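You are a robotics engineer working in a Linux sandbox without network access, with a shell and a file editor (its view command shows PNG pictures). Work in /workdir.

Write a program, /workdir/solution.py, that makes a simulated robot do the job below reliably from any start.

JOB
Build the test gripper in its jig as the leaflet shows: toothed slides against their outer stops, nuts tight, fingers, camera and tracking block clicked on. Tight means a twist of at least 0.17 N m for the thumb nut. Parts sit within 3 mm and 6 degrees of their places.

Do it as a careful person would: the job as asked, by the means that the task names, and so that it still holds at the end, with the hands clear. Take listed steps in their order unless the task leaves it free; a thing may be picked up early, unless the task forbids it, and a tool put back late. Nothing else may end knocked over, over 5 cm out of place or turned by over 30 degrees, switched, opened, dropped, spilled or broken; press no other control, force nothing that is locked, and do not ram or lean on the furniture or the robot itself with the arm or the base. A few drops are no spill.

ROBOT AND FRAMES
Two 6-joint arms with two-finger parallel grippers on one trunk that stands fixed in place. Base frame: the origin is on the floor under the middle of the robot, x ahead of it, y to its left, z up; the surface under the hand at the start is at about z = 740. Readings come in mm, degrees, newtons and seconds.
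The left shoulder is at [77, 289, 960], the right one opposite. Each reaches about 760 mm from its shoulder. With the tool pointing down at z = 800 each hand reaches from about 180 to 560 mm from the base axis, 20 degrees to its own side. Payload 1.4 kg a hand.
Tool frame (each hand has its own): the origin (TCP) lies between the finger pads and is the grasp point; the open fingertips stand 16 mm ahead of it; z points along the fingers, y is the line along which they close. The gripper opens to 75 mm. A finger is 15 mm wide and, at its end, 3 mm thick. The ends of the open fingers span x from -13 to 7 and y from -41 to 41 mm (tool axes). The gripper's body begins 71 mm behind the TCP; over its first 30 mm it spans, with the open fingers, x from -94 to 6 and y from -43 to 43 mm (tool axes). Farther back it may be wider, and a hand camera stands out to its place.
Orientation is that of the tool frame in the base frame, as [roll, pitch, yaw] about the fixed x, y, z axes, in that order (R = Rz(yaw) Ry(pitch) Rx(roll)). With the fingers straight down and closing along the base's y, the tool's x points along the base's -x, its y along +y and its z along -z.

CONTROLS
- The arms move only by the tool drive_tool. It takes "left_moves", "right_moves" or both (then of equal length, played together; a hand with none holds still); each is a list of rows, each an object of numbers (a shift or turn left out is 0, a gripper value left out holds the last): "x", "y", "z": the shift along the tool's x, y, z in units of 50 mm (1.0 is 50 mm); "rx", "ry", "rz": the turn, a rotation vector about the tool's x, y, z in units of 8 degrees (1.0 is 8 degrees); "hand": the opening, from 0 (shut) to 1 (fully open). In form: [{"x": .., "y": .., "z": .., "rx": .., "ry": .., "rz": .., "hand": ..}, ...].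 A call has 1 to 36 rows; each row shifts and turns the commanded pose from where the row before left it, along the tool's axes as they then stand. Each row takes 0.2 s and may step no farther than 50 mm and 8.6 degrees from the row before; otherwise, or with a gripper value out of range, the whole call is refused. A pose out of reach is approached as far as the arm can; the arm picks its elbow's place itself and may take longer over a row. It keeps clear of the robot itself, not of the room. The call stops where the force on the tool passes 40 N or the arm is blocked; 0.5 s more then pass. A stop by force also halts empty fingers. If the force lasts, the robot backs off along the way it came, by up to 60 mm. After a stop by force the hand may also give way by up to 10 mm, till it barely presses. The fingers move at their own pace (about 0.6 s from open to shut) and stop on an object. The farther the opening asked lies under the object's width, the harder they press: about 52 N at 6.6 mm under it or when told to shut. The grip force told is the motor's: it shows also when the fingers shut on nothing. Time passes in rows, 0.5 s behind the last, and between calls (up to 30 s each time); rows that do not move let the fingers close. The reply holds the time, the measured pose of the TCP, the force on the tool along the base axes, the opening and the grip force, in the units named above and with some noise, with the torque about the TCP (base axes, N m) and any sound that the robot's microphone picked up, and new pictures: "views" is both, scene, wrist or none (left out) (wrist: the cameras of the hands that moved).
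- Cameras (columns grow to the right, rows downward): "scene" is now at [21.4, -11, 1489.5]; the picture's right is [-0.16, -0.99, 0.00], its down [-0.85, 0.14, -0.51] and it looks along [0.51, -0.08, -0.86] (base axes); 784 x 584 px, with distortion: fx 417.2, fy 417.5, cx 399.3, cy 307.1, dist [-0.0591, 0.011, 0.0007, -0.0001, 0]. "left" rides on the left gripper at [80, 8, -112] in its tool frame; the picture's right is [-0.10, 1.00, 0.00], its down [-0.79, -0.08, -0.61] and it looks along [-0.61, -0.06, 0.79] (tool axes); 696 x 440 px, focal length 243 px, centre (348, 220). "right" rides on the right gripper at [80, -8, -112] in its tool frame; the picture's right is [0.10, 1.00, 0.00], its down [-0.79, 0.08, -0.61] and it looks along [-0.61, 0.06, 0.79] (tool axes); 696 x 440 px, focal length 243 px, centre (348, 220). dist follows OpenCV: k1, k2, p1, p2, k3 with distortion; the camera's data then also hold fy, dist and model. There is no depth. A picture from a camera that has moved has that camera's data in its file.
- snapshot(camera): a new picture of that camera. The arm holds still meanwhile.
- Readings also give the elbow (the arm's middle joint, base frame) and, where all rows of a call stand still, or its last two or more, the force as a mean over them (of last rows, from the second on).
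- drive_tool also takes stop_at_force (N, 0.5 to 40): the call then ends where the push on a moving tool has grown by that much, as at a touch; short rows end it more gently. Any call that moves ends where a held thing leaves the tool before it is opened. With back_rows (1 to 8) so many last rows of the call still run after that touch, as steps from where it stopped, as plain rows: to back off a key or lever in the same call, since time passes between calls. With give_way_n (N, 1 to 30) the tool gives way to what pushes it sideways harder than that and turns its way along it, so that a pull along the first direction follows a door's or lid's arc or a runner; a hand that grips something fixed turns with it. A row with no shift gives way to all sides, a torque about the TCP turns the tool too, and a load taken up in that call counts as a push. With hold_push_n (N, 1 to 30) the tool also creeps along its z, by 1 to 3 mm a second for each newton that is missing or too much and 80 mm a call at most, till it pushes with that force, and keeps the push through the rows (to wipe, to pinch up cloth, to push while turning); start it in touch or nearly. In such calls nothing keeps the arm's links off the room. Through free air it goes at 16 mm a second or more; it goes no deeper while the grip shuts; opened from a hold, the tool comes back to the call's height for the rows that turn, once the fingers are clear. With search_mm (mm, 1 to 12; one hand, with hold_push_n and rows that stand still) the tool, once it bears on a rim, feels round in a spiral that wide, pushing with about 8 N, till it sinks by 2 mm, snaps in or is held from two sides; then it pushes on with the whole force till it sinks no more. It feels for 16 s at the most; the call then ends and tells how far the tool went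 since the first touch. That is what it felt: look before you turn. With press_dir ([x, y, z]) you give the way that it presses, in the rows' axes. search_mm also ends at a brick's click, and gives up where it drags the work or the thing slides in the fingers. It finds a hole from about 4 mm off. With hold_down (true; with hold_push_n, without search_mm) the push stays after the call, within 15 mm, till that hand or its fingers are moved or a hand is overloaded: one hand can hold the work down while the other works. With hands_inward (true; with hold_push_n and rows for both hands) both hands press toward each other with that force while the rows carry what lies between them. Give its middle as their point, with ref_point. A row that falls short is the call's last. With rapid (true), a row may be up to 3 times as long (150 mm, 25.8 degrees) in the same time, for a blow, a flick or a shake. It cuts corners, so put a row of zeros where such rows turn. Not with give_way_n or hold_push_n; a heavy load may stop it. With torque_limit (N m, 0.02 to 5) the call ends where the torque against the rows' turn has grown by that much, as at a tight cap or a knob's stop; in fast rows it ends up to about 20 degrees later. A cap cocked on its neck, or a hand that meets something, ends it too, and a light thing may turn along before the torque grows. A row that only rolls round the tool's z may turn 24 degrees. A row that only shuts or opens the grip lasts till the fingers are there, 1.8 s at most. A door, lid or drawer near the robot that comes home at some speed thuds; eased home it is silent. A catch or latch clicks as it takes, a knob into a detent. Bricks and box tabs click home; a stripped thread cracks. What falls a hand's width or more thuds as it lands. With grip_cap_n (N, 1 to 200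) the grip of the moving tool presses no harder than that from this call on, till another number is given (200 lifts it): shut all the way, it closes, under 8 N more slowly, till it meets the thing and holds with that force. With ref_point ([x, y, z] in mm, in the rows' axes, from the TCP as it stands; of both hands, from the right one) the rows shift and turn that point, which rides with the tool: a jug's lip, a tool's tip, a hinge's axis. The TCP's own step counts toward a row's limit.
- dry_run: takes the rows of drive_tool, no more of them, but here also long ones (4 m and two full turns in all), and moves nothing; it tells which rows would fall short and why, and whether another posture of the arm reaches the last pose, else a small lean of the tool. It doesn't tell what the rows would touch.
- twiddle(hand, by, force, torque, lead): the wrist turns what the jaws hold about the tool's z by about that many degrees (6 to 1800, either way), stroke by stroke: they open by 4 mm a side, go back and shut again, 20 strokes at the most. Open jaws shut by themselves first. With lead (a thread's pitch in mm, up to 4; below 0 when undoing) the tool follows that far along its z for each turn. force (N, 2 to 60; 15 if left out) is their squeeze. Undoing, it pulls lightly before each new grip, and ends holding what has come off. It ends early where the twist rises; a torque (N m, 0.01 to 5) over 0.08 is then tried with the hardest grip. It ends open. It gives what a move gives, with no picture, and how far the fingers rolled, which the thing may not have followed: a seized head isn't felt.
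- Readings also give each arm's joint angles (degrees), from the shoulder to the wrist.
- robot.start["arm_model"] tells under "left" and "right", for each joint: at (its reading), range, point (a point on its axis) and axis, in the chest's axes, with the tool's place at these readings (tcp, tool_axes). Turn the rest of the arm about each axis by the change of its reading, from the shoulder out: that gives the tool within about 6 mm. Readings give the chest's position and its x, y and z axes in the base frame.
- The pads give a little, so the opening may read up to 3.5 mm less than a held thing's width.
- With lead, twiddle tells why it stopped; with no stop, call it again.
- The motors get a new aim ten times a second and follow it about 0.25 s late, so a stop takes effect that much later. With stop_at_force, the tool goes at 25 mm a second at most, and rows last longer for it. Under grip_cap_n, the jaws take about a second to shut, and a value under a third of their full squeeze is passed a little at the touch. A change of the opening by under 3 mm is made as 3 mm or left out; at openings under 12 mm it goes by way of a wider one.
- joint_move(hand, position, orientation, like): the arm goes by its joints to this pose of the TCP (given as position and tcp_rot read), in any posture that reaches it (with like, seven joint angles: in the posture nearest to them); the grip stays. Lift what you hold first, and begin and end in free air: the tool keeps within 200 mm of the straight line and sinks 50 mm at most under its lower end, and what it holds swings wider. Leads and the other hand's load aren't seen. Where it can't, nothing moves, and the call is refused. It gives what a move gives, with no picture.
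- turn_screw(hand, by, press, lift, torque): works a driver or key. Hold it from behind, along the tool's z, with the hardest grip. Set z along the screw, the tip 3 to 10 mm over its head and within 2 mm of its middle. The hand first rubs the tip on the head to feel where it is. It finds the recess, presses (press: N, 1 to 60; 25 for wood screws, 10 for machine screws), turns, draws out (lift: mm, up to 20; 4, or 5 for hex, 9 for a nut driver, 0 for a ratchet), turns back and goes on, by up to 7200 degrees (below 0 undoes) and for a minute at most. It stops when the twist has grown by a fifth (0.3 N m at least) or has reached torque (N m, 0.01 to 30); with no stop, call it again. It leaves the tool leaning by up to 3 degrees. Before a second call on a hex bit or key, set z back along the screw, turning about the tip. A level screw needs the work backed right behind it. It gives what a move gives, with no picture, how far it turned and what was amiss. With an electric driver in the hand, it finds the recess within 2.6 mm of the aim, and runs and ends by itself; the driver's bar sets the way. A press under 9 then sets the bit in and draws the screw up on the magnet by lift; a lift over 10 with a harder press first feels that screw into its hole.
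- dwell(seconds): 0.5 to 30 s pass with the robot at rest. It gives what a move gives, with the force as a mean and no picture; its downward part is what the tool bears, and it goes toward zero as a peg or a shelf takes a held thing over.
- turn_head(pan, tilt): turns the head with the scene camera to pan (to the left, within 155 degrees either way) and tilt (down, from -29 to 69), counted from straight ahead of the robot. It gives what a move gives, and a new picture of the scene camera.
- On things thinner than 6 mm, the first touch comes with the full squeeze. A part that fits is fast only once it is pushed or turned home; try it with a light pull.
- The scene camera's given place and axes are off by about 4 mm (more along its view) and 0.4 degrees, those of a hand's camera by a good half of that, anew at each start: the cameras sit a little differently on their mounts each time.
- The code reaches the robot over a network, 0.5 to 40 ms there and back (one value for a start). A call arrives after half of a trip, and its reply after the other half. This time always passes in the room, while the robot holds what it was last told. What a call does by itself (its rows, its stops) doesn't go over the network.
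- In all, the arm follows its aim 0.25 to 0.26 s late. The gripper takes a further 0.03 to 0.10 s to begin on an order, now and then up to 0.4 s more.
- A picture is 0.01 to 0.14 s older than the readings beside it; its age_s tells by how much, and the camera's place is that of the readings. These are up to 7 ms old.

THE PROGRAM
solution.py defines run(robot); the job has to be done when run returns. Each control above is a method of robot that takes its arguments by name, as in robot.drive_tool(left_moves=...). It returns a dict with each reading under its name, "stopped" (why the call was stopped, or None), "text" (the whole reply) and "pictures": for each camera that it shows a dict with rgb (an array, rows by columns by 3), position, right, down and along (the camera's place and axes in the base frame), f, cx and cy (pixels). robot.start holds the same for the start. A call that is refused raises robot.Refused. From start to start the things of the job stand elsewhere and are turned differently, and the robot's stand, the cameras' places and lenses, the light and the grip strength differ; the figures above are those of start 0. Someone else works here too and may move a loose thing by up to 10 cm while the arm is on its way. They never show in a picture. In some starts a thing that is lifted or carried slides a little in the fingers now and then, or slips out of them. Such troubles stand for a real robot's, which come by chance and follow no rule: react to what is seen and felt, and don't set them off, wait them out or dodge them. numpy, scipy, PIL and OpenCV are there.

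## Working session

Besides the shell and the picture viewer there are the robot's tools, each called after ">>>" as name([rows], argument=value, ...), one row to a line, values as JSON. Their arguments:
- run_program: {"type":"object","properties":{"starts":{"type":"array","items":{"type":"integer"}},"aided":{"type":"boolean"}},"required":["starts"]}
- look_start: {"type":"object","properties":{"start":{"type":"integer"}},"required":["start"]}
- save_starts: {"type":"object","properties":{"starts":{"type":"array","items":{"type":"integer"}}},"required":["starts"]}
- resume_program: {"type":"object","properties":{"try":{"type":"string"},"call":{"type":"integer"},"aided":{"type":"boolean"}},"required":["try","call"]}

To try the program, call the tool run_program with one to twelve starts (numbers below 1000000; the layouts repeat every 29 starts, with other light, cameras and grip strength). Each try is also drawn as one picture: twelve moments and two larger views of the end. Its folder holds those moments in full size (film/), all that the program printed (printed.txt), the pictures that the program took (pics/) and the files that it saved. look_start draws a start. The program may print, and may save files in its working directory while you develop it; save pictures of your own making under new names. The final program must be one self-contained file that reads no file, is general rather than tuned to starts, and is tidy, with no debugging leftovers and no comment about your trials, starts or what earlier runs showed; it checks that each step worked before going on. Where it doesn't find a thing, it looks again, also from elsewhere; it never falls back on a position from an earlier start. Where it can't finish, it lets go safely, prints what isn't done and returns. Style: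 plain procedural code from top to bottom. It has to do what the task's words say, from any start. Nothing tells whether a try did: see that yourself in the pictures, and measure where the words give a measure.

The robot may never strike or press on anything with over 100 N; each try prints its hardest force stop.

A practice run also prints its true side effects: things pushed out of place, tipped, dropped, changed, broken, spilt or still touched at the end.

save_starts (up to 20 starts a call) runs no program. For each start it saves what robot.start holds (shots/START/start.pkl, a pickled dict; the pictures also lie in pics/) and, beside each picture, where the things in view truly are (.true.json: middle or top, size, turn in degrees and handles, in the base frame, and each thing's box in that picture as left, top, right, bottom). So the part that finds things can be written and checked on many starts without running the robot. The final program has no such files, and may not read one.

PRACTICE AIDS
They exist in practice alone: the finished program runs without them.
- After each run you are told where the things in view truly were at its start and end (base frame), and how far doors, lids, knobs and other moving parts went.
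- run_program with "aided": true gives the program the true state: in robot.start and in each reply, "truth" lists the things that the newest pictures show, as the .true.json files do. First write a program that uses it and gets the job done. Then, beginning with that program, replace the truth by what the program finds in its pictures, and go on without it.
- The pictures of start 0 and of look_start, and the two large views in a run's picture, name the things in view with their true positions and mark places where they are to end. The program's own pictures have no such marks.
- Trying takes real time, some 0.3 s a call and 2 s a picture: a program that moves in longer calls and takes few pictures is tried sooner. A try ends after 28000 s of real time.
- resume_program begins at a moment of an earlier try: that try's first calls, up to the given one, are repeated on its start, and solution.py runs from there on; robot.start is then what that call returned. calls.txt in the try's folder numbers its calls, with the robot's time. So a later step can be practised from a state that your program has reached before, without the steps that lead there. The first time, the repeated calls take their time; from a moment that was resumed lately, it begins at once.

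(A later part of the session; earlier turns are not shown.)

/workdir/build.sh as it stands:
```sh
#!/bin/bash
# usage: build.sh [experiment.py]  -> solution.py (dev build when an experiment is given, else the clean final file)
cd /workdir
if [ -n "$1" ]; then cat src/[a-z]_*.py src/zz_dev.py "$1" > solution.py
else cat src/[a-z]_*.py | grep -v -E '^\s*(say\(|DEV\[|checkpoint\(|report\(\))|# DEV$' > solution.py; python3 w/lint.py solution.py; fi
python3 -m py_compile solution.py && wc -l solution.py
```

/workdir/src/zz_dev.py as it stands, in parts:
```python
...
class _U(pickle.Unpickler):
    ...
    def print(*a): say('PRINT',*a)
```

```bash
cd /workdir && ./build.sh && cp solution.py old/final_070.py && md5sum solution.py
```

```text
unused top: []
unused in plan_slanted_grasp ['row']
unused in retighten ['attempt']
blank runs: []
2864 solution.py
4b377aa2208820607026fd8a6c577432  solution.py
```

>>> run_program(starts=[145,146,147,148,149,150,151,152,153,154,155,156])

```text
start 145: the program ran to its end; ended at 1646 s after 887 calls; force stops 0; side effects: none; picture: runs/070_start145/film.png
truly, at the start (base frame, mm): servo motor middle [341.0, -209.0, 766.0], turned 135.0 degrees; driver card middle [615.0, -264.0, 762.0], turned -90.0 degrees; guide deck middle [688.0, 214.0, 752.0], turned -138.0 degrees; brass pinion middle [502.0, 133.0, 749.0], turned -148.0 degrees; toothed slide middle [422.0, -191.0, 753.0], turned 32.0 degrees; toothed slide middle [359.0, -365.0, 753.0], turned -116.0 degrees; slotted cover middle [396.0, 163.0, 748.0], turned 18.0 degrees; rubber fingertip middle [346.0, -150.0, 749.0], turned -43.0 degrees; rubber fingertip middle [670.0, -91.0, 749.0], turned -125.0 degrees; thumb nut middle [460.0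, -68.0, 748.0], turned -145.0 degrees; gripper finger middle [545.0, -303.0, 748.0], turned -102.0 degrees; thumb nut middle [387.0, -92.0, 748.0], turned 98.0 degrees; gripper finger middle [538.0, -441.0, 748.0], turned 98.0 degrees; wrist camera middle [475.0, -410.0, 752.0], turned 175.0 degrees; tracking block middle [491.0, 211.0, 752.0], turned 39.0 degrees; gripper housing middle [545.0, -70.0, 779.0], turned -90.0 degrees
truly, at the end (base frame, mm): guide deck middle [544.0, -71.0, 786.0], turned -90.0 degrees; brass pinion middle [545.0, -71.0, 800.0], turned -180.0 degrees; toothed slide middle [553.0, -54.0, 804.0], turned 90.0 degrees; slotted cover middle [544.0, -71.0, 807.0], turned -90.0 degrees; rubber fingertip middle [545.0, -42.0, 853.0], turned 90.0 degrees; rubber fingertip middle [545.0, -100.0, 853.0], turned -91.0 degrees; thumb nut middle [583.0, -71.0, 812.0], turned -174.0 degrees; gripper finger middle [544.0, -107.0, 832.0], turned -91.0 degrees; thumb nut middle [507.0, -71.0, 812.0], turned 104.0 degrees; gripper finger middle [545.0, -35.0, 832.0], turned 90.0 degrees; wrist camera middle [545.0, -141.0, 789.0], turned -90.0 degrees; tracking block middle [545.0, -1.0, 786.0], turned -90.0 degrees; tennis ball middle [389.0, 310.0, 777.0], turned -92.0 degrees; small grey dish middle [389.0, 310.0, 750.0], turned -92.0 degrees
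The servo is in place.
The driver card is in place.
The guide deck is in place.
The pinion is in place.
The left slide is in place.
The right slide is in place.
The cover is in place.
The far thumb nut is in place.
The near thumb nut is in place.
The tracking block is in place.
The wrist camera is in place.
The left finger is in place.
The right finger is in place.
The left fingertip is in place.
The right fingertip is in place.
The gripper is built.

start 146: the program ran to its end; ended at 1732 s after 939 calls; force stops 0; side effects: none; picture: runs/070_start146/film.png
truly, at the start (base frame, mm): servo motor middle [469.0, 337.0, 766.0], turned 31.0 degrees; driver card middle [565.0, -164.0, 762.0], turned -90.0 degrees; guide deck middle [630.0, 304.0, 752.0], turned -179.0 degrees; brass pinion middle [438.0, 280.0, 749.0], turned -162.0 degrees; toothed slide middle [308.0, -115.0, 753.0], turned 87.0 degrees; toothed slide middle [389.0, -154.0, 753.0], turned -72.0 degrees; slotted cover middle [636.0, 80.0, 748.0], turned 60.0 degrees; rubber fingertip middle [327.0, -257.0, 749.0], turned 153.0 degrees; rubber fingertip middle [435.0, -248.0, 749.0], turned 61.0 degrees; thumb nut middle [325.0, 151.0, 748.0], turned 24.0 degrees; gripper finger middle [655.0, -189.0, 748.0], turned -105.0 degrees; thumb nut middle [297.0, -32.0, 748.0], turned 36.0 degrees; gripper finger middle [603.0, -277.0, 751.0], turned 89.0 degrees; wrist camera middle [495.0, -158.0, 752.0], turned 62.0 degrees; tracking block middle [439.0, 457.0, 752.0], turned -127.0 degrees; gripper housing middle [495.0, 30.0, 779.0], turned -90.0 degrees
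truly, at the end (base frame, mm): guide deck middle [494.0, 29.0, 786.0], turned 90.0 degrees; brass pinion middle [495.0, 29.0, 800.0], turned -91.0 degrees; toothed slide middle [503.0, 46.0, 804.0], turned 90.0 degrees; slotted cover middle [494.0, 29.0, 807.0], turned 90.0 degrees; rubber fingertip middle [495.0, 58.0, 853.0], turned 90.0 degrees; rubber fingertip middle [495.0, 1.0, 853.0], turned 89.0 degrees; thumb nut middle [533.0, 29.0, 812.0], turned -133.0 degrees; gripper finger middle [494.0, -6.0, 832.0], turned -91.0 degrees; thumb nut middle [457.0, 30.0, 812.0], turned -23.0 degrees; gripper finger middle [495.0, 65.0, 832.0], turned 90.0 degrees; wrist camera middle [494.0, -40.0, 789.0], turned -90.0 degrees; tracking block middle [495.0, 100.0, 786.0], turned -90.0 degrees; tennis ball middle [547.0, 480.0, 777.0], turned -121.0 degrees; small grey dish middle [547.0, 480.0, 750.0], turned -121.0 degrees
Trouble: the left arm was stopped: stopped in row 6 (left hand): the held thing left the tool; the commanded pose is now the measured one.
The servo is in place.
The driver card is in place.
The guide deck is in place.
The pinion is in place.
The left slide is in place.
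The right slide is in place.
The cover is in place.
The far thumb nut is in place.
The near thumb nut is in place.
The tracking block is in place.
The wrist camera is in place.
The left finger is in place.
The right finger is in place.
The left fingertip is in place.
The right fingertip is in place.
The gripper is built.

start 147: the program ran to its end; ended at 1700 s after 915 calls; force stops 0; side effects: none; picture: runs/070_start147/film.png
truly, at the start (base frame, mm): servo motor middle [365.0, 228.0, 766.0], turned 83.0 degrees; driver card middle [615.0, -264.0, 762.0], turned -90.0 degrees; guide deck middle [408.0, 48.0, 752.0], turned 68.0 degrees; brass pinion middle [417.0, 338.0, 749.0], turned 13.0 degrees; toothed slide middle [496.0, -272.0, 753.0], turned 32.0 degrees; toothed slide middle [527.0, -416.0, 753.0], turned 123.0 degrees; slotted cover middle [619.0, 89.0, 748.0], turned 177.0 degrees; rubber fingertip middle [415.0, -243.0, 749.0], turned -100.0 degrees; rubber fingertip middle [424.0, -130.0, 749.0], turned -11.0 degrees; thumb nut middle [461.0, -173.0, 748.0], turned -161.0 degrees; gripper finger middle [599.0, -358.0, 753.0], turned 131.0 degrees; thumb nut middle [344.0, -147.0, 748.0], turned 63.0 degrees; gripper finger middle [639.0, -411.0, 751.0], turned -86.0 degrees; wrist camera middle [453.0, -332.0, 752.0], turned 14.0 degrees; tracking block middle [364.0, 171.0, 752.0], turned 165.0 degrees; tennis ball middle [535.0, 351.0, 777.0], turned -71.0 degrees
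truly, at the end (base frame, mm): guide deck middle [544.0, -71.0, 786.0], turned 90.0 degrees; brass pinion middle [545.0, -71.0, 800.0], turned 91.0 degrees; toothed slide middle [552.0, -54.0, 804.0], turned 90.0 degrees; slotted cover middle [544.0, -71.0, 807.0], turned 90.0 degrees; rubber fingertip middle [545.0, -100.0, 853.0], turned 89.0 degrees; rubber fingertip middle [545.0, -42.0, 853.0], turned -90.0 degrees; thumb nut middle [507.0, -71.0, 812.0], turned -10.0 degrees; gripper finger middle [545.0, -35.0, 832.0], turned 90.0 degrees; thumb nut middle [583.0, -71.0, 812.0], turned 88.0 degrees; gripper finger middle [545.0, -107.0, 832.0], turned -91.0 degrees; wrist camera middle [545.0, -141.0, 789.0], turned -90.0 degrees; tracking block middle [545.0, -1.0, 786.0], turned -91.0 degrees; tennis ball middle [535.0, 351.0, 777.0], turned -71.0 degrees; small grey dish middle [535.0, 351.0, 750.0], turned -71.0 degrees
The servo is in place.
The driver card is in place.
The guide deck is in place.
The pinion is in place.
The left slide is in place.
The right slide is in place.
The cover is in place.
The far thumb nut is in place.
The near thumb nut is in place.
The tracking block is in place.
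The wrist camera is in place.
The left finger is in place.
The right finger is in place.
The left fingertip is in place.
The right fingertip is in place.
The gripper is built.

start 148: the program ran to its end; ended at 1615 s after 859 calls; force stops 0; side effects: none; picture: runs/070_start148/film.png
truly, at the start (base frame, mm): servo motor middle [418.0, 111.0, 766.0], turned -140.0 degrees; driver card middle [565.0, -214.0, 762.0], turned -90.0 degrees; guide deck middle [627.0, 260.0, 752.0], turned -88.0 degrees; brass pinion middle [381.0, 397.0, 749.0], turned 154.0 degrees; toothed slide middle [344.0, -213.0, 753.0], turned -127.0 degrees; toothed slide middle [475.0, -385.0, 753.0], turned 127.0 degrees; slotted cover middle [657.0, 12.0, 748.0], turned -166.0 degrees; rubber fingertip middle [303.0, -356.0, 749.0], turned 104.0 degrees; rubber fingertip middle [504.0, -180.0, 749.0], turned 42.0 degrees; thumb nut middle [357.0, -26.0, 748.0], turned 100.0 degrees; gripper finger middle [630.0, -277.0, 748.0], turned -140.0 degrees; thumb nut middle [404.0, -127.0, 748.0], turned 81.0 degrees; gripper finger middle [631.0, -385.0, 748.0], turned -155.0 degrees; wrist camera middle [412.0, -317.0, 752.0], turned -179.0 degrees; tracking block middle [396.0, 51.0, 752.0], turned -112.0 degrees; gripper housing middle [495.0, -20.0, 779.0], turned -90.0 degrees
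truly, at the end (base frame, mm): guide deck middle [494.0, -21.0, 786.0], turned -90.0 degrees; brass pinion middle [495.0, -21.0, 800.0], turned 90.0 degrees; toothed slide middle [502.0, -4.0, 804.0], turned 90.0 degrees; slotted cover middle [494.0, -21.0, 807.0], turned -90.0 degrees; rubber fingertip middle [494.0, -50.0, 853.0], turned 90.0 degrees; rubber fingertip middle [494.0, 8.0, 853.0], turned 90.0 degrees; thumb nut middle [457.0, -21.0, 812.0], turned -174.0 degrees; gripper finger middle [494.0, 15.0, 832.0], turned 90.0 degrees; thumb nut middle [533.0, -21.0, 812.0], turned 71.0 degrees; gripper finger middle [494.0, -57.0, 832.0], turned -90.0 degrees; wrist camera middle [495.0, -91.0, 789.0], turned -90.0 degrees; tracking block middle [495.0, 49.0, 786.0], turned -90.0 degrees; tennis ball middle [491.0, 393.0, 777.0], turned -86.0 degrees; small grey dish middle [491.0, 393.0, 750.0], turned -86.0 degrees
Trouble: the servo is not seen in its seat.
The servo is in place.
The driver card is in place.
The guide deck is in place.
The pinion is in place.
The left slide is in place.
The right slide is in place.
The cover is in place.
The far thumb nut is in place.
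The near thumb nut is in place.
The tracking block is in place.
The wrist camera is in place.
The left finger is in place.
The right finger is in place.
The left fingertip is in place.
The right fingertip is in place.
The gripper is built.

start 149: the program ran to its end; ended at 1503 s after 827 calls; force stops 0; side effects: none; picture: runs/070_start149/film.png
truly, at the start (base frame, mm): servo motor middle [398.0, 325.0, 766.0], turned 130.0 degrees; driver card middle [565.0, -214.0, 762.0], turned -90.0 degrees; guide deck middle [390.0, 194.0, 752.0], turned 175.0 degrees; brass pinion middle [398.0, 17.0, 749.0], turned -144.0 degrees; toothed slide middle [317.0, -224.0, 753.0], turned -52.0 degrees; toothed slide middle [363.0, -319.0, 753.0], turned -130.0 degrees; slotted cover middle [585.0, 319.0, 748.0], turned -101.0 degrees; rubber fingertip middle [356.0, -60.0, 749.0], turned -71.0 degrees; rubber fingertip middle [487.0, -145.0, 749.0], turned 166.0 degrees; thumb nut middle [402.0, 84.0, 748.0], turned -171.0 degrees; gripper finger middle [650.0, -240.0, 748.0], turned -37.0 degrees; thumb nut middle [386.0, -109.0, 748.0], turned 133.0 degrees; gripper finger middle [645.0, -349.0, 748.0], turned -144.0 degrees; wrist camera middle [457.0, -285.0, 752.0], turned 100.0 degrees; tracking block middle [490.0, 186.0, 752.0], turned -5.0 degrees; tennis ball middle [441.0, 434.0, 777.0], turned -67.0 degrees
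truly, at the end (base frame, mm): guide deck middle [494.0, -20.0, 786.0], turned 90.0 degrees; brass pinion middle [494.0, -20.0, 800.0], turned 179.0 degrees; toothed slide middle [503.0, -2.0, 804.0], turned 90.0 degrees; toothed slide middle [486.0, -36.0, 804.0], turned -90.0 degrees; slotted cover middle [494.0, -20.0, 807.0], turned -90.0 degrees; rubber fingertip middle [495.0, 9.0, 853.0], turned -90.0 degrees; rubber fingertip middle [494.0, -48.0, 853.0], turned 90.0 degrees; thumb nut middle [533.0, -20.0, 812.0], turned 113.0 degrees; gripper finger middle [495.0, 17.0, 832.0], turned 90.0 degrees; thumb nut middle [457.0, -20.0, 812.0], turned 92.0 degrees; gripper finger middle [494.0, -55.0, 832.0], turned -90.0 degrees; wrist camera middle [495.0, -90.0, 789.0], turned -91.0 degrees; tracking block middle [495.0, 50.0, 786.0], turned -91.0 degrees; tennis ball middle [441.0, 434.0, 777.0], turned -67.0 degrees; small grey dish middle [441.0, 434.0, 750.0], turned -67.0 degrees
The servo is in place.
The driver card is in place.
The guide deck is in place.
The pinion is in place.
The left slide is in place.
The right slide is in place.
The cover is in place.
The far thumb nut is in place.
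The near thumb nut is in place.
The tracking block is in place.
The wrist camera is in place.
The left finger is in place.
The right finger is in place.
The left fingertip is in place.
The right fingertip is in place.
The gripper is built.

start 150: the program ran to its end; ended at 1788 s after 990 calls; force stops 0; side effects: none; picture: runs/070_start150/film.png
truly, at the start (base frame, mm): servo motor middle [357.0, 282.0, 766.0], turned 46.0 degrees; driver card middle [615.0, -164.0, 762.0], turned -90.0 degrees; guide deck middle [397.0, 137.0, 752.0], turned -97.0 degrees; brass pinion middle [529.0, 306.0, 749.0], turned 125.0 degrees; toothed slide middle [465.0, -190.0, 753.0], turned -30.0 degrees; toothed slide middle [458.0, -353.0, 753.0], turned -41.0 degrees; slotted cover middle [698.0, 6.0, 748.0], turned 87.0 degrees; rubber fingertip middle [681.0, -160.0, 749.0], turned 62.0 degrees; rubber fingertip middle [441.0, -127.0, 749.0], turned 42.0 degrees; thumb nut middle [327.0, 43.0, 748.0], turned 162.0 degrees; gripper finger middle [600.0, -241.0, 753.0], turned 3.0 degrees; thumb nut middle [434.0, -5.0, 748.0], turned -15.0 degrees; gripper finger middle [660.0, -387.0, 748.0], turned 82.0 degrees; wrist camera middle [396.0, -272.0, 752.0], turned -157.0 degrees; tracking block middle [484.0, 163.0, 752.0], turned -60.0 degrees; tennis ball middle [485.0, 417.0, 777.0], turned -83.0 degrees
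truly, at the end (base frame, mm): guide deck middle [544.0, 29.0, 786.0], turned -90.0 degrees; brass pinion middle [545.0, 29.0, 800.0], turned 89.0 degrees; toothed slide middle [553.0, 46.0, 804.0], turned 90.0 degrees; slotted cover middle [544.0, 29.0, 807.0], turned 90.0 degrees; rubber fingertip middle [545.0, 0.0, 854.0], turned 89.0 degrees; rubber fingertip middle [545.0, 57.0, 853.0], turned 91.0 degrees; thumb nut middle [507.0, 29.0, 812.0], turned 128.0 degrees; gripper finger middle [544.0, -7.0, 832.0], turned -91.0 degrees; thumb nut middle [583.0, 29.0, 812.0], turned -60.0 degrees; gripper finger middle [545.0, 65.0, 832.0], turned 91.0 degrees; wrist camera middle [545.0, -41.0, 789.0], turned -89.0 degrees; tracking block middle [545.0, 99.0, 786.0], turned -91.0 degrees; tennis ball middle [485.0, 417.0, 777.0], turned -83.0 degrees; small grey dish middle [485.0, 417.0, 750.0], turned -83.0 degrees
Trouble: the jig was not found.
The servo is in place.
The driver card is in place.
The guide deck is in place.
The pinion is in place.
The left slide is in place.
The right slide is in place.
The cover is in place.
The far thumb nut is in place.
The near thumb nut is in place.
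The tracking block is in place.
The wrist camera is in place.
The left finger is in place.
The right finger is in place.
The left fingertip is in place.
The right fingertip is in place.
The gripper is built.

start 151: the program ran to its end; ended at 1643 s after 861 calls; force stops 0; side effects: none; picture: runs/070_start151/film.png
truly, at the start (base frame, mm): servo motor middle [397.0, 122.0, 766.0], turned 85.0 degrees; driver card middle [565.0, -114.0, 762.0], turned -90.0 degrees; guide deck middle [413.0, 247.0, 752.0], turned -102.0 degrees; brass pinion middle [306.0, 351.0, 749.0], turned -136.0 degrees; toothed slide middle [397.0, -82.0, 753.0], turned -166.0 degrees; toothed slide middle [338.0, -234.0, 753.0], turned -70.0 degrees; slotted cover middle [621.0, 284.0, 748.0], turned -112.0 degrees; rubber fingertip middle [405.0, -8.0, 749.0], turned 139.0 degrees; rubber fingertip middle [678.0, -4.0, 749.0], turned 52.0 degrees; thumb nut middle [325.0, 71.0, 748.0], turned -33.0 degrees; gripper finger middle [612.0, -47.0, 748.0], turned 29.0 degrees; thumb nut middle [360.0, 4.0, 748.0], turned -65.0 degrees; gripper finger middle [497.0, -307.0, 748.0], turned -31.0 degrees; wrist camera middle [315.0, -162.0, 752.0], turned 61.0 degrees; tracking block middle [589.0, 94.0, 752.0], turned -157.0 degrees; tennis ball middle [416.0, 400.0, 777.0], turned -63.0 degrees
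truly, at the end (base frame, mm): guide deck middle [494.0, 79.0, 786.0], turned -90.0 degrees; slotted cover middle [494.0, 79.0, 807.0], turned -90.0 degrees; rubber fingertip middle [495.0, 108.0, 853.0], turned 89.0 degrees; rubber fingertip middle [495.0, 50.0, 853.0], turned -91.0 degrees; thumb nut middle [457.0, 79.0, 812.0], turned -134.0 degrees; gripper finger middle [495.0, 43.0, 832.0], turned -91.0 degrees; thumb nut middle [533.0, 79.0, 812.0], turned -170.0 degrees; gripper finger middle [495.0, 116.0, 832.0], turned 89.0 degrees; wrist camera middle [495.0, 9.0, 789.0], turned -90.0 degrees; tracking block middle [495.0, 149.0, 786.0], turned -90.0 degrees; tennis ball middle [416.0, 400.0, 777.0], turned -63.0 degrees; small grey dish middle [416.0, 400.0, 750.0], turned -63.0 degrees
The servo is in place.
The driver card is in place.
The guide deck is in place.
The pinion is in place.
The left slide is in place.
The right slide is in place.
The cover is in place.
The far thumb nut is in place.
The near thumb nut is in place.
The tracking block is in place.
The wrist camera is in place.
The left finger is in place.
The right finger is in place.
The left fingertip is in place.
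Trouble: the tip is not where it was.
The right fingertip is in place.
The gripper is built.

start 152: the program ran to its end; ended at 1786 s after 983 calls; force stops 0; side effects: none; picture: runs/070_start152/film.png
truly, at the start (base frame, mm): servo motor middle [410.0, 266.0, 766.0], turned 144.0 degrees; driver card middle [565.0, -114.0, 762.0], turned -90.0 degrees; guide deck middle [614.0, 108.0, 752.0], turned -178.0 degrees; brass pinion middle [301.0, 342.0, 749.0], turned -109.0 degrees; toothed slide middle [316.0, -185.0, 753.0], turned 109.0 degrees; toothed slide middle [480.0, -221.0, 753.0], turned 143.0 degrees; slotted cover middle [566.0, 319.0, 748.0], turned 152.0 degrees; rubber fingertip middle [564.0, -302.0, 749.0], turned -49.0 degrees; rubber fingertip middle [398.0, 120.0, 749.0], turned -105.0 degrees; thumb nut middle [351.0, 216.0, 748.0], turned 121.0 degrees; gripper finger middle [584.0, -193.0, 753.0], turned -138.0 degrees; thumb nut middle [309.0, 21.0, 748.0], turned 144.0 degrees; gripper finger middle [443.0, -293.0, 748.0], turned -127.0 degrees; wrist camera middle [384.0, -175.0, 752.0], turned -144.0 degrees; tracking block middle [471.0, 278.0, 752.0], turned -2.0 degrees; tennis ball middle [452.0, 521.0, 777.0], turned -75.0 degrees
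truly, at the end (base frame, mm): guide deck middle [494.0, 79.0, 786.0], turned 90.0 degrees; slotted cover middle [494.0, 79.0, 807.0], turned 90.0 degrees; rubber fingertip middle [494.0, 50.0, 853.0], turned -90.0 degrees; rubber fingertip middle [494.0, 108.0, 853.0], turned -90.0 degrees; thumb nut middle [533.0, 79.0, 812.0], turned -37.0 degrees; gripper finger middle [494.0, 115.0, 832.0], turned 88.0 degrees; thumb nut middle [457.0, 79.0, 812.0], turned 54.0 degrees; gripper finger middle [494.0, 43.0, 832.0], turned -90.0 degrees; wrist camera middle [495.0, 9.0, 789.0], turned -90.0 degrees; tracking block middle [495.0, 149.0, 786.0], turned -90.0 degrees; tennis ball middle [452.0, 521.0, 777.0], turned -75.0 degrees; small grey dish middle [452.0, 521.0, 750.0], turned -75.0 degrees
The servo is in place.
The driver card is in place.
The guide deck is in place.
The pinion is in place.
The left slide is in place.
The right slide is in place.
The cover is in place.
The far thumb nut is in place.
The near thumb nut is in place.
The tracking block is in place.
The wrist camera is in place.
Trouble: the left finger does not go in.
The left finger is in place.
The right finger is in place.
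The left fingertip is in place.
The right fingertip is in place.
The gripper is built.

start 153: the program ran to its end; ended at 1879 s after 1043 calls; force stops 0; side effects: none; picture: runs/070_start153/film.png
truly, at the start (base frame, mm): servo motor middle [370.0, 240.0, 766.0], turned 81.0 degrees; driver card middle [615.0, -264.0, 762.0], turned -90.0 degrees; guide deck middle [531.0, 114.0, 752.0], turned -86.0 degrees; brass pinion middle [402.0, 157.0, 749.0], turned 71.0 degrees; toothed slide middle [431.0, -208.0, 753.0], turned -172.0 degrees; toothed slide middle [382.0, -346.0, 753.0], turned -107.0 degrees; slotted cover middle [730.0, 169.0, 748.0], turned -58.0 degrees; rubber fingertip middle [564.0, -218.0, 749.0], turned 97.0 degrees; rubber fingertip middle [435.0, -25.0, 749.0], turned 175.0 degrees; thumb nut middle [391.0, 99.0, 748.0], turned -108.0 degrees; gripper finger middle [607.0, -298.0, 753.0], turned 116.0 degrees; thumb nut middle [439.0, -72.0, 748.0], turned 70.0 degrees; gripper finger middle [566.0, -385.0, 748.0], turned 3.0 degrees; wrist camera middle [456.0, -360.0, 752.0], turned 77.0 degrees; tracking block middle [517.0, 215.0, 752.0], turned -19.0 degrees; gripper housing middle [545.0, -70.0, 779.0], turned -90.0 degrees
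truly, at the end (base frame, mm): guide deck middle [545.0, -71.0, 786.0], turned -90.0 degrees; brass pinion middle [545.0, -70.0, 800.0], turned -1.0 degrees; toothed slide middle [553.0, -53.0, 804.0], turned 90.0 degrees; toothed slide middle [537.0, -87.0, 804.0], turned -90.0 degrees; slotted cover middle [545.0, -71.0, 807.0], turned -90.0 degrees; rubber fingertip middle [545.0, -99.0, 853.0], turned -91.0 degrees; rubber fingertip middle [545.0, -41.0, 853.0], turned 89.0 degrees; thumb nut middle [507.0, -71.0, 812.0], turned -178.0 degrees; gripper finger middle [545.0, -106.0, 832.0], turned -91.0 degrees; thumb nut middle [583.0, -71.0, 812.0], turned 47.0 degrees; gripper finger middle [545.0, -34.0, 832.0], turned 89.0 degrees; wrist camera middle [545.0, -141.0, 789.0], turned -91.0 degrees; tracking block middle [545.0, -1.0, 786.0], turned -89.0 degrees; tennis ball middle [506.0, 379.0, 777.0], turned -113.0 degrees; small grey dish middle [506.0, 379.0, 750.0], turned -113.0 degrees
The servo is in place.
The driver card is in place.
The guide deck is in place.
The pinion is in place.
The left slide is in place.
The right slide is in place.
The cover is in place.
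The far thumb nut is in place.
The near thumb nut is in place.
The tracking block is in place.
The wrist camera is in place.
The left finger is in place.
The right finger is in place.
The left fingertip is in place.
Trouble: the right fingertip does not go in.
The right fingertip is in place.
The gripper is built.

start 154: the program ran to its end; ended at 1735 s after 902 calls; force stops 0; side effects: none; picture: runs/070_start154/film.png
truly, at the start (base frame, mm): servo motor middle [438.0, -235.0, 766.0], turned -25.0 degrees; driver card middle [565.0, -264.0, 762.0], turned -90.0 degrees; guide deck middle [469.0, 96.0, 752.0], turned -86.0 degrees; brass pinion middle [328.0, -101.0, 749.0], turned 42.0 degrees; toothed slide middle [367.0, -304.0, 753.0], turned 114.0 degrees; toothed slide middle [284.0, -337.0, 753.0], turned 54.0 degrees; slotted cover middle [650.0, 74.0, 748.0], turned 18.0 degrees; rubber fingertip middle [386.0, -374.0, 749.0], turned 65.0 degrees; rubber fingertip middle [435.0, -183.0, 749.0], turned 39.0 degrees; thumb nut middle [382.0, 128.0, 748.0], turned -71.0 degrees; gripper finger middle [448.0, -323.0, 748.0], turned 170.0 degrees; thumb nut middle [398.0, -102.0, 748.0], turned -69.0 degrees; gripper finger middle [676.0, -265.0, 748.0], turned -106.0 degrees; wrist camera middle [370.0, -222.0, 752.0], turned -119.0 degrees; tracking block middle [376.0, 182.0, 752.0], turned 79.0 degrees; gripper housing middle [495.0, -70.0, 779.0], turned -90.0 degrees
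truly, at the end (base frame, mm): guide deck middle [494.0, -70.0, 786.0], turned -90.0 degrees; brass pinion middle [494.0, -70.0, 800.0], turned -91.0 degrees; toothed slide middle [503.0, -53.0, 804.0], turned 90.0 degrees; slotted cover middle [494.0, -70.0, 807.0], turned -90.0 degrees; rubber fingertip middle [495.0, -41.0, 853.0], turned 89.0 degrees; rubber fingertip middle [494.0, -98.0, 853.0], turned 89.0 degrees; thumb nut middle [457.0, -70.0, 812.0], turned 179.0 degrees; gripper finger middle [495.0, -34.0, 832.0], turned 89.0 degrees; thumb nut middle [533.0, -70.0, 812.0], turned -81.0 degrees; gripper finger middle [494.0, -106.0, 832.0], turned -91.0 degrees; wrist camera middle [495.0, -140.0, 789.0], turned -91.0 degrees; tracking block middle [495.0, 0.0, 786.0], turned -91.0 degrees; tennis ball middle [378.0, 360.0, 777.0], turned -70.0 degrees; small grey dish middle [378.0, 360.0, 750.0], turned -70.0 degrees
The servo is in place.
The driver card is in place.
Trouble: the right arm was stopped: stopped in row 4 (right hand): the held thing left the tool; the commanded pose is now the measured one.
The guide deck is in place.
The pinion is in place.
The left slide is in place.
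The right slide is in place.
The cover is in place.
The far thumb nut is in place.
The near thumb nut is in place.
The tracking block is in place.
The wrist camera is in place.
The left finger is in place.
The right finger is in place.
The left fingertip is in place.
The right fingertip is in place.
The gripper is built.

start 155: the program ran to its end; ended at 1602 s after 852 calls; force stops 0; side effects: none; picture: runs/070_start155/film.png
truly, at the start (base frame, mm): servo motor middle [332.0, 285.0, 766.0], turned 13.0 degrees; driver card middle [565.0, -114.0, 762.0], turned -90.0 degrees; guide deck middle [552.0, 296.0, 752.0], turned -27.0 degrees; brass pinion middle [398.0, 63.0, 749.0], turned -139.0 degrees; toothed slide middle [300.0, -21.0, 753.0], turned -75.0 degrees; toothed slide middle [459.0, -97.0, 753.0], turned -63.0 degrees; slotted cover middle [624.0, 86.0, 748.0], turned -160.0 degrees; rubber fingertip middle [645.0, -220.0, 749.0], turned -176.0 degrees; rubber fingertip middle [297.0, -271.0, 749.0], turned 131.0 degrees; thumb nut middle [364.0, 127.0, 748.0], turned 131.0 degrees; gripper finger middle [587.0, -207.0, 753.0], turned 27.0 degrees; thumb nut middle [403.0, -50.0, 748.0], turned -7.0 degrees; gripper finger middle [452.0, -292.0, 748.0], turned 25.0 degrees; wrist camera middle [435.0, -224.0, 752.0], turned 100.0 degrees; tracking block middle [558.0, 447.0, 752.0], turned -149.0 degrees; gripper housing middle [495.0, 80.0, 779.0], turned -90.0 degrees
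truly, at the end (base frame, mm): guide deck middle [495.0, 79.0, 786.0], turned -90.0 degrees; slotted cover middle [495.0, 79.0, 807.0], turned -90.0 degrees; rubber fingertip middle [495.0, 50.0, 853.0], turned -90.0 degrees; rubber fingertip middle [495.0, 109.0, 853.0], turned -91.0 degrees; thumb nut middle [533.0, 79.0, 812.0], turned -76.0 degrees; gripper finger middle [495.0, 43.0, 832.0], turned -90.0 degrees; thumb nut middle [457.0, 79.0, 812.0], turned -40.0 degrees; gripper finger middle [496.0, 116.0, 832.0], turned 89.0 degrees; wrist camera middle [495.0, 9.0, 789.0], turned -90.0 degrees; tracking block middle [495.0, 149.0, 786.0], turned -90.0 degrees; tennis ball middle [372.0, 496.0, 777.0], turned -56.0 degrees; small grey dish middle [372.0, 496.0, 750.0], turned -56.0 degrees
The servo is in place.
The driver card is in place.
The guide deck is in place.
The pinion is in place.
The left slide is in place.
The right slide is in place.
The cover is in place.
The far thumb nut is in place.
The near thumb nut is in place.
The tracking block is in place.
The wrist camera is in place.
The left finger is in place.
The right finger is in place.
The left fingertip is in place.
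The right fingertip is in place.
The gripper is built.

start 156: the program ran to its end; ended at 1716 s after 924 calls; force stops 0; side effects: none; picture: runs/070_start156/film.png
truly, at the start (base frame, mm): servo motor middle [414.0, 273.0, 766.0], turned -104.0 degrees; driver card middle [565.0, -214.0, 762.0], turned -90.0 degrees; guide deck middle [335.0, 138.0, 752.0], turned -1.0 degrees; brass pinion middle [348.0, 280.0, 749.0], turned 106.0 degrees; toothed slide middle [377.0, -131.0, 753.0], turned -156.0 degrees; toothed slide middle [351.0, -249.0, 753.0], turned -67.0 degrees; slotted cover middle [553.0, 193.0, 748.0], turned -125.0 degrees; rubber fingertip middle [402.0, -218.0, 749.0], turned -5.0 degrees; rubber fingertip middle [661.0, -173.0, 749.0], turned -158.0 degrees; thumb nut middle [344.0, -8.0, 748.0], turned 50.0 degrees; gripper finger middle [490.0, -205.0, 748.0], turned 157.0 degrees; thumb nut middle [313.0, -67.0, 748.0], turned -89.0 degrees; gripper finger middle [609.0, -419.0, 748.0], turned -7.0 degrees; wrist camera middle [461.0, -314.0, 752.0], turned -72.0 degrees; tracking block middle [445.0, 198.0, 752.0], turned -135.0 degrees; gripper housing middle [495.0, -20.0, 779.0], turned -90.0 degrees
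truly, at the end (base frame, mm): guide deck middle [494.0, -20.0, 786.0], turned 90.0 degrees; brass pinion middle [494.0, -20.0, 800.0], turned -180.0 degrees; toothed slide middle [502.0, -3.0, 804.0], turned 90.0 degrees; slotted cover middle [494.0, -20.0, 807.0], turned -90.0 degrees; rubber fingertip middle [495.0, 9.0, 853.0], turned -90.0 degrees; rubber fingertip middle [494.0, -49.0, 853.0], turned -90.0 degrees; thumb nut middle [457.0, -20.0, 812.0], turned 46.0 degrees; gripper finger middle [495.0, 16.0, 832.0], turned 90.0 degrees; thumb nut middle [533.0, -20.0, 812.0], turned 89.0 degrees; gripper finger middle [494.0, -56.0, 832.0], turned -90.0 degrees; wrist camera middle [495.0, -90.0, 789.0], turned -90.0 degrees; tracking block middle [495.0, 50.0, 786.0], turned -90.0 degrees; tennis ball middle [584.0, 431.0, 777.0], turned -61.0 degrees; small grey dish middle [584.0, 431.0, 750.0], turned -61.0 degrees
The servo is in place.
The driver card is in place.
Trouble: the right arm was stopped: stopped in row 5 (right hand): the held thing left the tool; the commanded pose is now the measured one.
Trouble: the deck is not where it was.
The guide deck is in place.
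The pinion is in place.
The left slide is in place.
The right slide is in place.
The cover is in place.
Trouble: the right arm was stopped: stopped in row 5 (right hand): the held thing left the tool; the commanded pose is now the measured one.
The far thumb nut is in place.
The near thumb nut is in place.
The tracking block is in place.
The wrist camera is in place.
The left finger is in place.
The right finger is in place.
The left fingertip is in place.
The right fingertip is in place.
The gripper is built.
```

```bash
cd /workdir; grep -n "say(" src/l_nuts.py; python3 - <<'E'
import re,glob
for d in sorted(glob.glob('/workdir/runs/069_start*')):
    seqs=[[]]
    for l in open(d+'/out.txt'):
        if 'stroke' in l and 'plan' not in l: seqs[-1].append(l)
        elif 'PRINT' in l and seqs[-1]: seqs.append([])
    if d.endswith('133'): print(''.join(seqs[0][-4:]))
E
grep -n -E "twist|stroke" runs/069_start133/out.txt | tail -5 | cut -c1-200; head -c 1500 runs/070_start156/calls.txt | tail -c 600
```

```text
40:    say('  stroke',turned,reply[hand + "_wrist_torque"],arm['lag'])
51:    say('  strokes',hand,len(tools),angle_between(tools[0][:3,2],-UP),readings_for(hand,seat_of(step,tools[[0,-1]])))
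57:            say('  nut',nut['seen'],miss_of(nut,step))
[495 t881 r838]   stroke 11 [0.04, 0.01, 0.27] [ 0.2  -0.49  0.02  0.08  0.23  0.13]
[501 t892 r849]   stroke 11 [0.04, -0.06, 0.2] [ 0.14 -0.43 -0.05  0.09  0.12  0.07]
[506 t902 r858]   stroke 11 [0.02, -0.03, 0.18] [ 0.14 -0.41 -0.06  0.1   0.19  0.18]
[511 t912 r868]   stroke 11 [0.1, 0.02, 0.23] [ 0.15 -0.5   0.18 -0.15  0.19  0.21]

461:[796 t1498 r1455]   stroke 11 [0.1, -0.03, 0.18] [ 0.17 -0.42 -0.22  0.34  0.16  0.22]
462:[801 t1508 r1463]   stroke 11 [0.15, -0.01, 0.12] [ 0.12 -0.43 -0.18  0.26  0.06  0.11]
465:[807 t1519 r1474]   stroke 11 [0.08, 0.02, 0.14] [ 0.13 -0.38 -0.27  0.33 -0.05  0.05]
466:[812 t1529 r1483]   stroke 11 [0.02, 0.03, 0.17] [ 0.1  -0.33 -0.08  0.11 -0.04  0.05]
467:[817 t1539 r1492]   stroke 11 [0.19, -0.03, 0.19] [ 0.11 -0.38 -0.04  0.05  0.05  0.2 ]
 drive_tool
47 102.9 s snapshot
48 108.5 s drive_tool
49 112.0 s drive_tool
50 112.0 s snapshot
51 115.9 s drive_tool
52 116.0 s snapshot
53 120.6 s drive_tool
54 120.6 s snapshot
55 126.8 s drive_tool
56 126.9 s snapshot
57 130.4 s drive_tool
58 130.4 s snapshot
59 133.1 s drive_tool
60 133.1 s snapshot
61 140.0 s drive_tool
62 140.0 s snapshot
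63 143.5 s drive_tool
64 143.5 s snapshot
65 146.9 s drive_tool
66 148.2 s drive_tool
67 148.3 s snapshot
68 152.2 s drive_tool
69 152.2 s snapshot
70 157.1 s drive_tool
71 157.1 s snapshot
72 158.6 s drive_tool
73 160.3 s drive_tool
74 160.3 s snapsho
```

View /workdir/runs/070_start156/film.png

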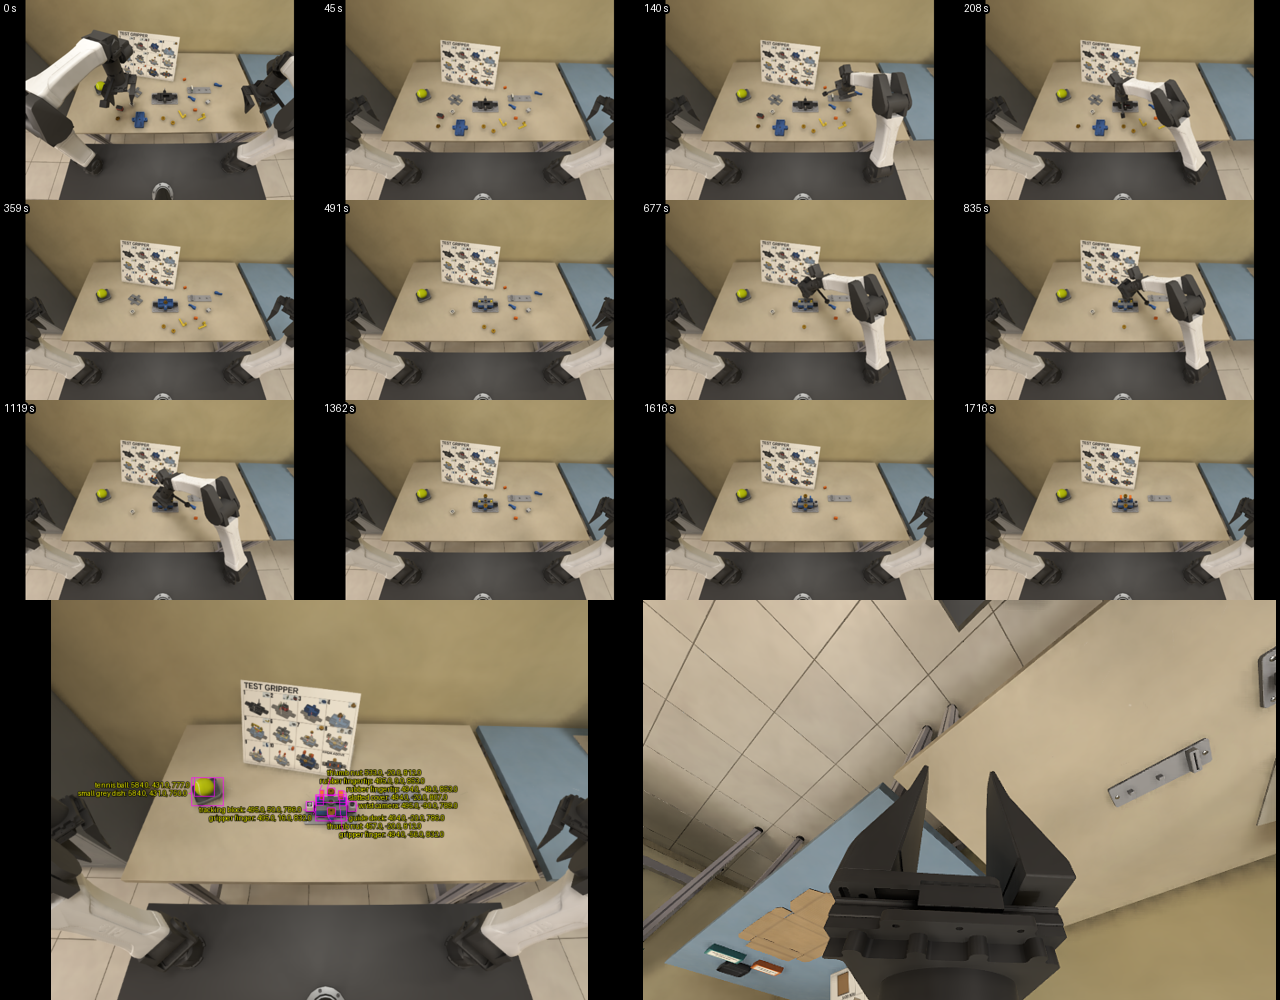

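```bash
cd /workdir && cat > w/tw.py <<'E'
import re,glob,sys
for d in sorted(glob.glob(f'/workdir/runs/{sys.argv[1]}_start*')):
    seqs=[]
    for l in open(d+'/out.txt'):
        if '  strokes' in l: seqs.append((l.split('strokes')[1].split()[:3],[]))
        elif m:=re.search(r'stroke (\d+) \[.*?, .*?, (.*?)\]',l): seqs[-1][1].append(round(float(m.group(2))*100))
    print(d[-3:])
    for h,s in seqs: print('   ',h[0],h[1],h[2][:4],len(s),s[-22:])
E
python3 w/tw.py 069
```

```text
133
    right 12 40.0 39 [4, 3, 4, 2, 5, 6, 3, 2, 1, 1, 0, 1, 13, 16, 17, 14, 22, 29, 27, 20, 18, 23]
    right 17 19.9 25 [-2, 7, 4, 9, 3, 1, 4, -1, 6, 4, 2, 10, 3, 4, -3, 7, 14, 17, 22, 23, 28, 44]
    right 12 40.0 27 [15, 21, 16, 15, 17, 13, 15, 10, 16, 16, 14, 18, 18, 22, 15, 14, 15, 18, 12, 14, 17, 19]
134
    right 13 40.0 32 [1, 6, 4, 5, 6, 4, 2, 3, 3, 5, 2, 4, 1, 1, 4, 10, 22, 23, 19, 35, 18, 29]
    right 18 19.9 21 [7, 2, -1, 3, 3, 3, 3, 3, 0, 1, 7, 3, 1, 1, 2, 4, 7, 0, 38, 26, 45]
    right 13 40.0 8 [24, 20, 22, 19, 22, 21, 23, 20]
135
    right 11 40.0 36 [3, 2, 4, 2, 1, 0, 5, 2, 2, 2, 0, 4, 5, 10, 5, 0, 4, 21, 37, 24, 22, 37]
    right 16 49.9 27 [2, 4, 0, -3, 4, 1, 1, 1, -2, 8, -4, 5, 5, 0, 0, 20, 17, 24, 20, -1, 23, 26]
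    right 11 40.0 1 [53]
136
    right 12 40.0 33 [3, 3, 4, -1, 4, 5, 4, 6, -4, 5, 2, 7, 4, 8, -1, 3, 4, 18, 25, 23, 12, 25]
    right 16 19.9 23 [1, 6, -3, 1, 3, 1, 6, 2, -5, 7, 3, 0, 0, 7, -4, 5, 4, 0, 1, 36, 29, 27]
    right 12 40.0 3 [32, 23, 29]
137
    right 12 40.0 39 [4, -2, 0, 2, 7, 2, 6, 3, 3, 1, 1, 20, 21, 20, 18, 22, 27, 25, 14, 15, 13, 19]
    right 16 19.9 24 [1, 0, 4, -1, 3, 3, 5, 1, 0, -2, 3, 5, 5, 4, 5, 4, 2, 7, 19, 24, 35, 42]
    right 12 40.0 9 [14, 19, 11, 34, 23, 19, 21, 22, 25]
138
    right 13 40.0 31 [0, 4, 3, 8, 3, 3, 3, 2, 7, -2, 2, 5, 7, 0, 6, 4, 5, 26, 19, 12, 25, 29]
    right 18 19.9 21 [5, 5, 3, 2, 3, 5, 0, 3, 7, 2, 2, 2, 1, -1, 5, 3, 2, 1, 31, 29, 29]
    right 13 40.0 6 [21, 18, 29, 22, 29, 24]
139
    right 14 29.9 29 [4, 2, 5, 3, 4, 3, 4, 4, -4, 5, 1, 2, 5, 1, 3, -1, 3, 30, 27, 21, 20, 24]
    right 18 19.9 21 [5, 2, -1, 3, 7, 4, 4, 3, 1, 5, 3, 1, 3, 3, 4, 7, 7, 7, 25, 38, 28]
    right 14 29.9 15 [18, 24, 15, 17, 19, 18, 16, 16, 14, 17, 19, 17, 18, 23, 18]
140
    left 13 40.0 29 [-1, 3, 3, 7, 0, 3, 2, 6, 5, 7, 4, 6, 2, 3, 2, 4, 5, 3, 9, 34, 29, 32]
    left 18 19.9 22 [4, 6, 4, 1, 4, -4, 4, 0, 5, 1, 1, 3, 1, 0, 4, 6, 0, 11, 35, 22, 40, 45]
    left 13 40.0 3 [25, 27, 31]
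141
    right 10 60.0 46 [3, 5, 5, 2, 3, 7, 5, 6, 5, 9, 8, 22, 17, 19, 19, 20, 19, 15, 20, 19, 17, 24]
    right 16 49.9 33 [2, 2, 4, 7, -5, -1, 8, -5, -2, 31, 13, 13, 14, 9, 14, 18, 18, 21, 21, 20, 19, 23]
    right 10 60.0 3 [25, 23, 24]
142
    left 15 29.9 25 [1, 5, 5, -1, -1, 2, 6, 1, 4, -4, -2, 2, 2, 1, 3, 0, 3, 4, 4, 29, 25, 29]
    left 18 19.9 21 [5, 2, 3, 8, 3, 4, 1, 4, 5, 1, 10, -1, 2, 5, -1, 1, 2, 1, 36, 28, 23]
    left 15 29.9 3 [38, 33, 33]
143
    left 16 19.9 24 [8, 0, 3, 7, 4, 4, 7, 2, 2, 2, 2, 0, 5, 1, 9, 5, 2, 6, 19, 29, 38, 32]
    left 18 9.99 21 [1, 4, 2, 4, 0, 6, 6, 5, 3, 2, 2, 1, 3, 0, 0, 3, 6, 1, 28, 36, 33]
    left 17 9.99 3 [27, 35, 34]
144
    right 12 40.0 33 [5, 0, 4, 4, 1, 9, 2, 5, 2, 4, 2, 4, 4, -5, 1, -1, 5, 22, 31, 24, 14, 29]
    right 16 19.9 22 [1, 1, 4, 1, 1, 4, 5, 3, 1, -1, 1, 5, 3, 4, 0, 0, 3, 3, 6, 4, 18, 48]
    right 12 40.0 1 [43]
```

```bash
cd /workdir && grep -l -E "torque_limit|twiddle" x/*.py src/*.py old/*/*.py 2>/dev/null | head -20; cat src/zz_dev.py | head -90; grep -n CHECKPOINT runs/069_start133/out.txt runs/069_start141/out.txt | grep -E "s(7|8|9) "
```

```text
x/11.py
x/9.py
# ======== development harness (not part of the final program) ========
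import builtins, pickle, time, os, sys, traceback
np.set_printoptions(suppress=True,precision=2,linewidth=200,legacy='1.25')
DEV=dict(n=0,out=None,views=0,log=[],t0=time.time(),time=0,keep=False)
def say(*a):
    if DEV['out'] is None: DEV['out']=open('out.txt','w')
    builtins.print(f"[{DEV['n']} t{DEV['time']:.0f} r{time.time()-DEV['t0']:.0f}]",*a,file=DEV['out'],flush=True)
_call=call
def call(control,driven=(),**k):
    r=_call(control,driven,**k); DEV['n']+=1; DEV['time']=r.get('time',DEV['time'])
    if r.get('truth') is not None: DEV['truth']=r['truth']
    extra=[l for l in r['text'].split('\n') if l and not l.startswith(('time','left_','right_','chest','head pan','stops so far')) and 'joints allow a turn' not in l]
    if control!='snapshot' and (extra or r['stopped']): say('  TEXT',r['stopped'],extra)
    DEV['last']=r
    return r
def state():
    return dict(ARMS=ARMS,THINGS=[{k:v for k,v in t.items()} for t in THINGS] and THINGS,WORLD=dict({k:v for k,v in WORLD.items() if k!='robot'},handled={k:(v if k==list(WORLD['handled'])[-1] else None) for k,v in WORLD['handled'].items()}),n=DEV['n'])
class _P(pickle.Pickler):
    def persistent_id(s,o):
        if isinstance(o,dict) and 'probes' in o:
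            return next((k for k in KINDS if KINDS[k]['shape'] is o),None)
class _U(pickle.Unpickler):
    def persistent_load(s,k): return KINDS[k]['shape']
def checkpoint(name,**extra):
    _P(open(f'ck_{name}.pkl','wb')).dump(dict(state(),**extra)); say('CHECKPOINT',name,'call',DEV['n'])
def restore(robot,path):
    d=_U(open(path,'rb')).load(); ARMS.clear(); ARMS.update(d['ARMS']); THINGS[:]=d['THINGS']; WORLD.clear(); WORLD.update(d['WORLD'],robot=robot); DEV['n']=d['n']; DEV['last']=robot and robot.start; return d
_look=look
def look(camera):
    before=list(THINGS); v=_look(camera)
    gone=[t['kind'] for t in before if not any(t is u for u in THINGS)]
    say('  look',camera,' '.join(DEV.pop('ms',[])),('GONE '+str(gone)) if gone else '')
    DEV['views']+=1
    S=blockers(v); names=[next((k for k in KINDS if KINDS[k]['shape'] is b),None) for b,T in S]
    pickle.dump(dict(camera=camera,C=camera_located(v)[0],told=v['told'],f=v['f'],centre=v['centre'],things=[(n,T) for n,(b,T) in zip(names,S) if n],
        hands={h:(place_of(h),ARMS[h]['opening']) for h in HANDS},png=cv2.imencode('.jpg',v['rgb'],[1,96,cv2.IMWRITE_JPEG_SAMPLING_FACTOR,0x111111])[1]),open(f"v{DEV['n']:04d}.pkl",'wb'))
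    return v
_recognise=recognise
def recognise(view,patch):
    t0=time.time(); t=_recognise(view,patch)
    say('  recognise',patch['place'].round(),round(patch['area']),patch['colours'],'->',t and (t['kind'],t['pose'][2,:3].round(2)),round(time.time()-t0,1)); return t
def report():
    for h in HANDS: say(h,'\n',ARMS[h]['errors'][:4])
    for t in THINGS: say(t['kind'],middle_of(t).round(1),round(heading(place_of(t)[:3,0]),1),place_of(t)[2,:3])
def rel(thing,step):
    H=WORLD['housing']; T,rates=relative(located(H),located(thing))
    seat=min(step['seat']@alike(step['kind']),key=lambda S:gap(S,T)[1])
    return f"miss {to_twist(inverse(seat)@T)} sd {np.sqrt(np.diag(rates@WORLD['cov']@rates.T))} F {ARMS[thing['parent']]['force'] if is_held(thing) else ''}"
def brief(p):
    T=(p['to'] if p['to'] is not None else place_of(p['thing']))@p['tool']; return f"plan {p['hand']} {'SLANT' if p['to'] is None else 'seat' if p['seat'] is not None else 'regrasp'} cost {float(p['cost']):.1f} w {p['width']} {p['opening']} {p.get('release')} grip {p['grip'][:3,3]} tcp {p['tool'][:3,3]} lean {angle_between(T[:3,2],-UP):.0f} q {readings_for(p['hand'],T).round()}"
def resync():
    for hand in HANDS:
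        T=link_frames(hand,ARMS[hand]['q'])[6]; T[:3,3]=T[:3,3].round(1); e=Rotation.from_matrix(T[:3,:3]).as_euler('xyz',degrees=True).round(1); T[:3,:3]=Rotation.from_euler('xyz',e,degrees=True).as_matrix()
        call('joint_move',[hand],hand=hand,position=T[:3,3].tolist(),orientation=e.tolist()); ARMS[hand]['aim']=T
if '__file__' not in globals() or 'solution' in __file__:
    def print(*a): say('PRINT',*a)
runs/069_start133/out.txt:279:[282 t481 r469] CHECKPOINT s7 call 282
runs/069_start133/out.txt:361:[513 t913 r869] CHECKPOINT s8 call 513
runs/069_start133/out.txt:469:[819 t1540 r1493] CHECKPOINT s9 call 819
runs/069_start141/out.txt:274:[281 t496 r484] CHECKPOINT s7 call 281
runs/069_start141/out.txt:373:[555 t966 r899] CHECKPOINT s8 call 555
runs/069_start141/out.txt:457:[777 t1420 r1347] CHECKPOINT s9 call 777
```

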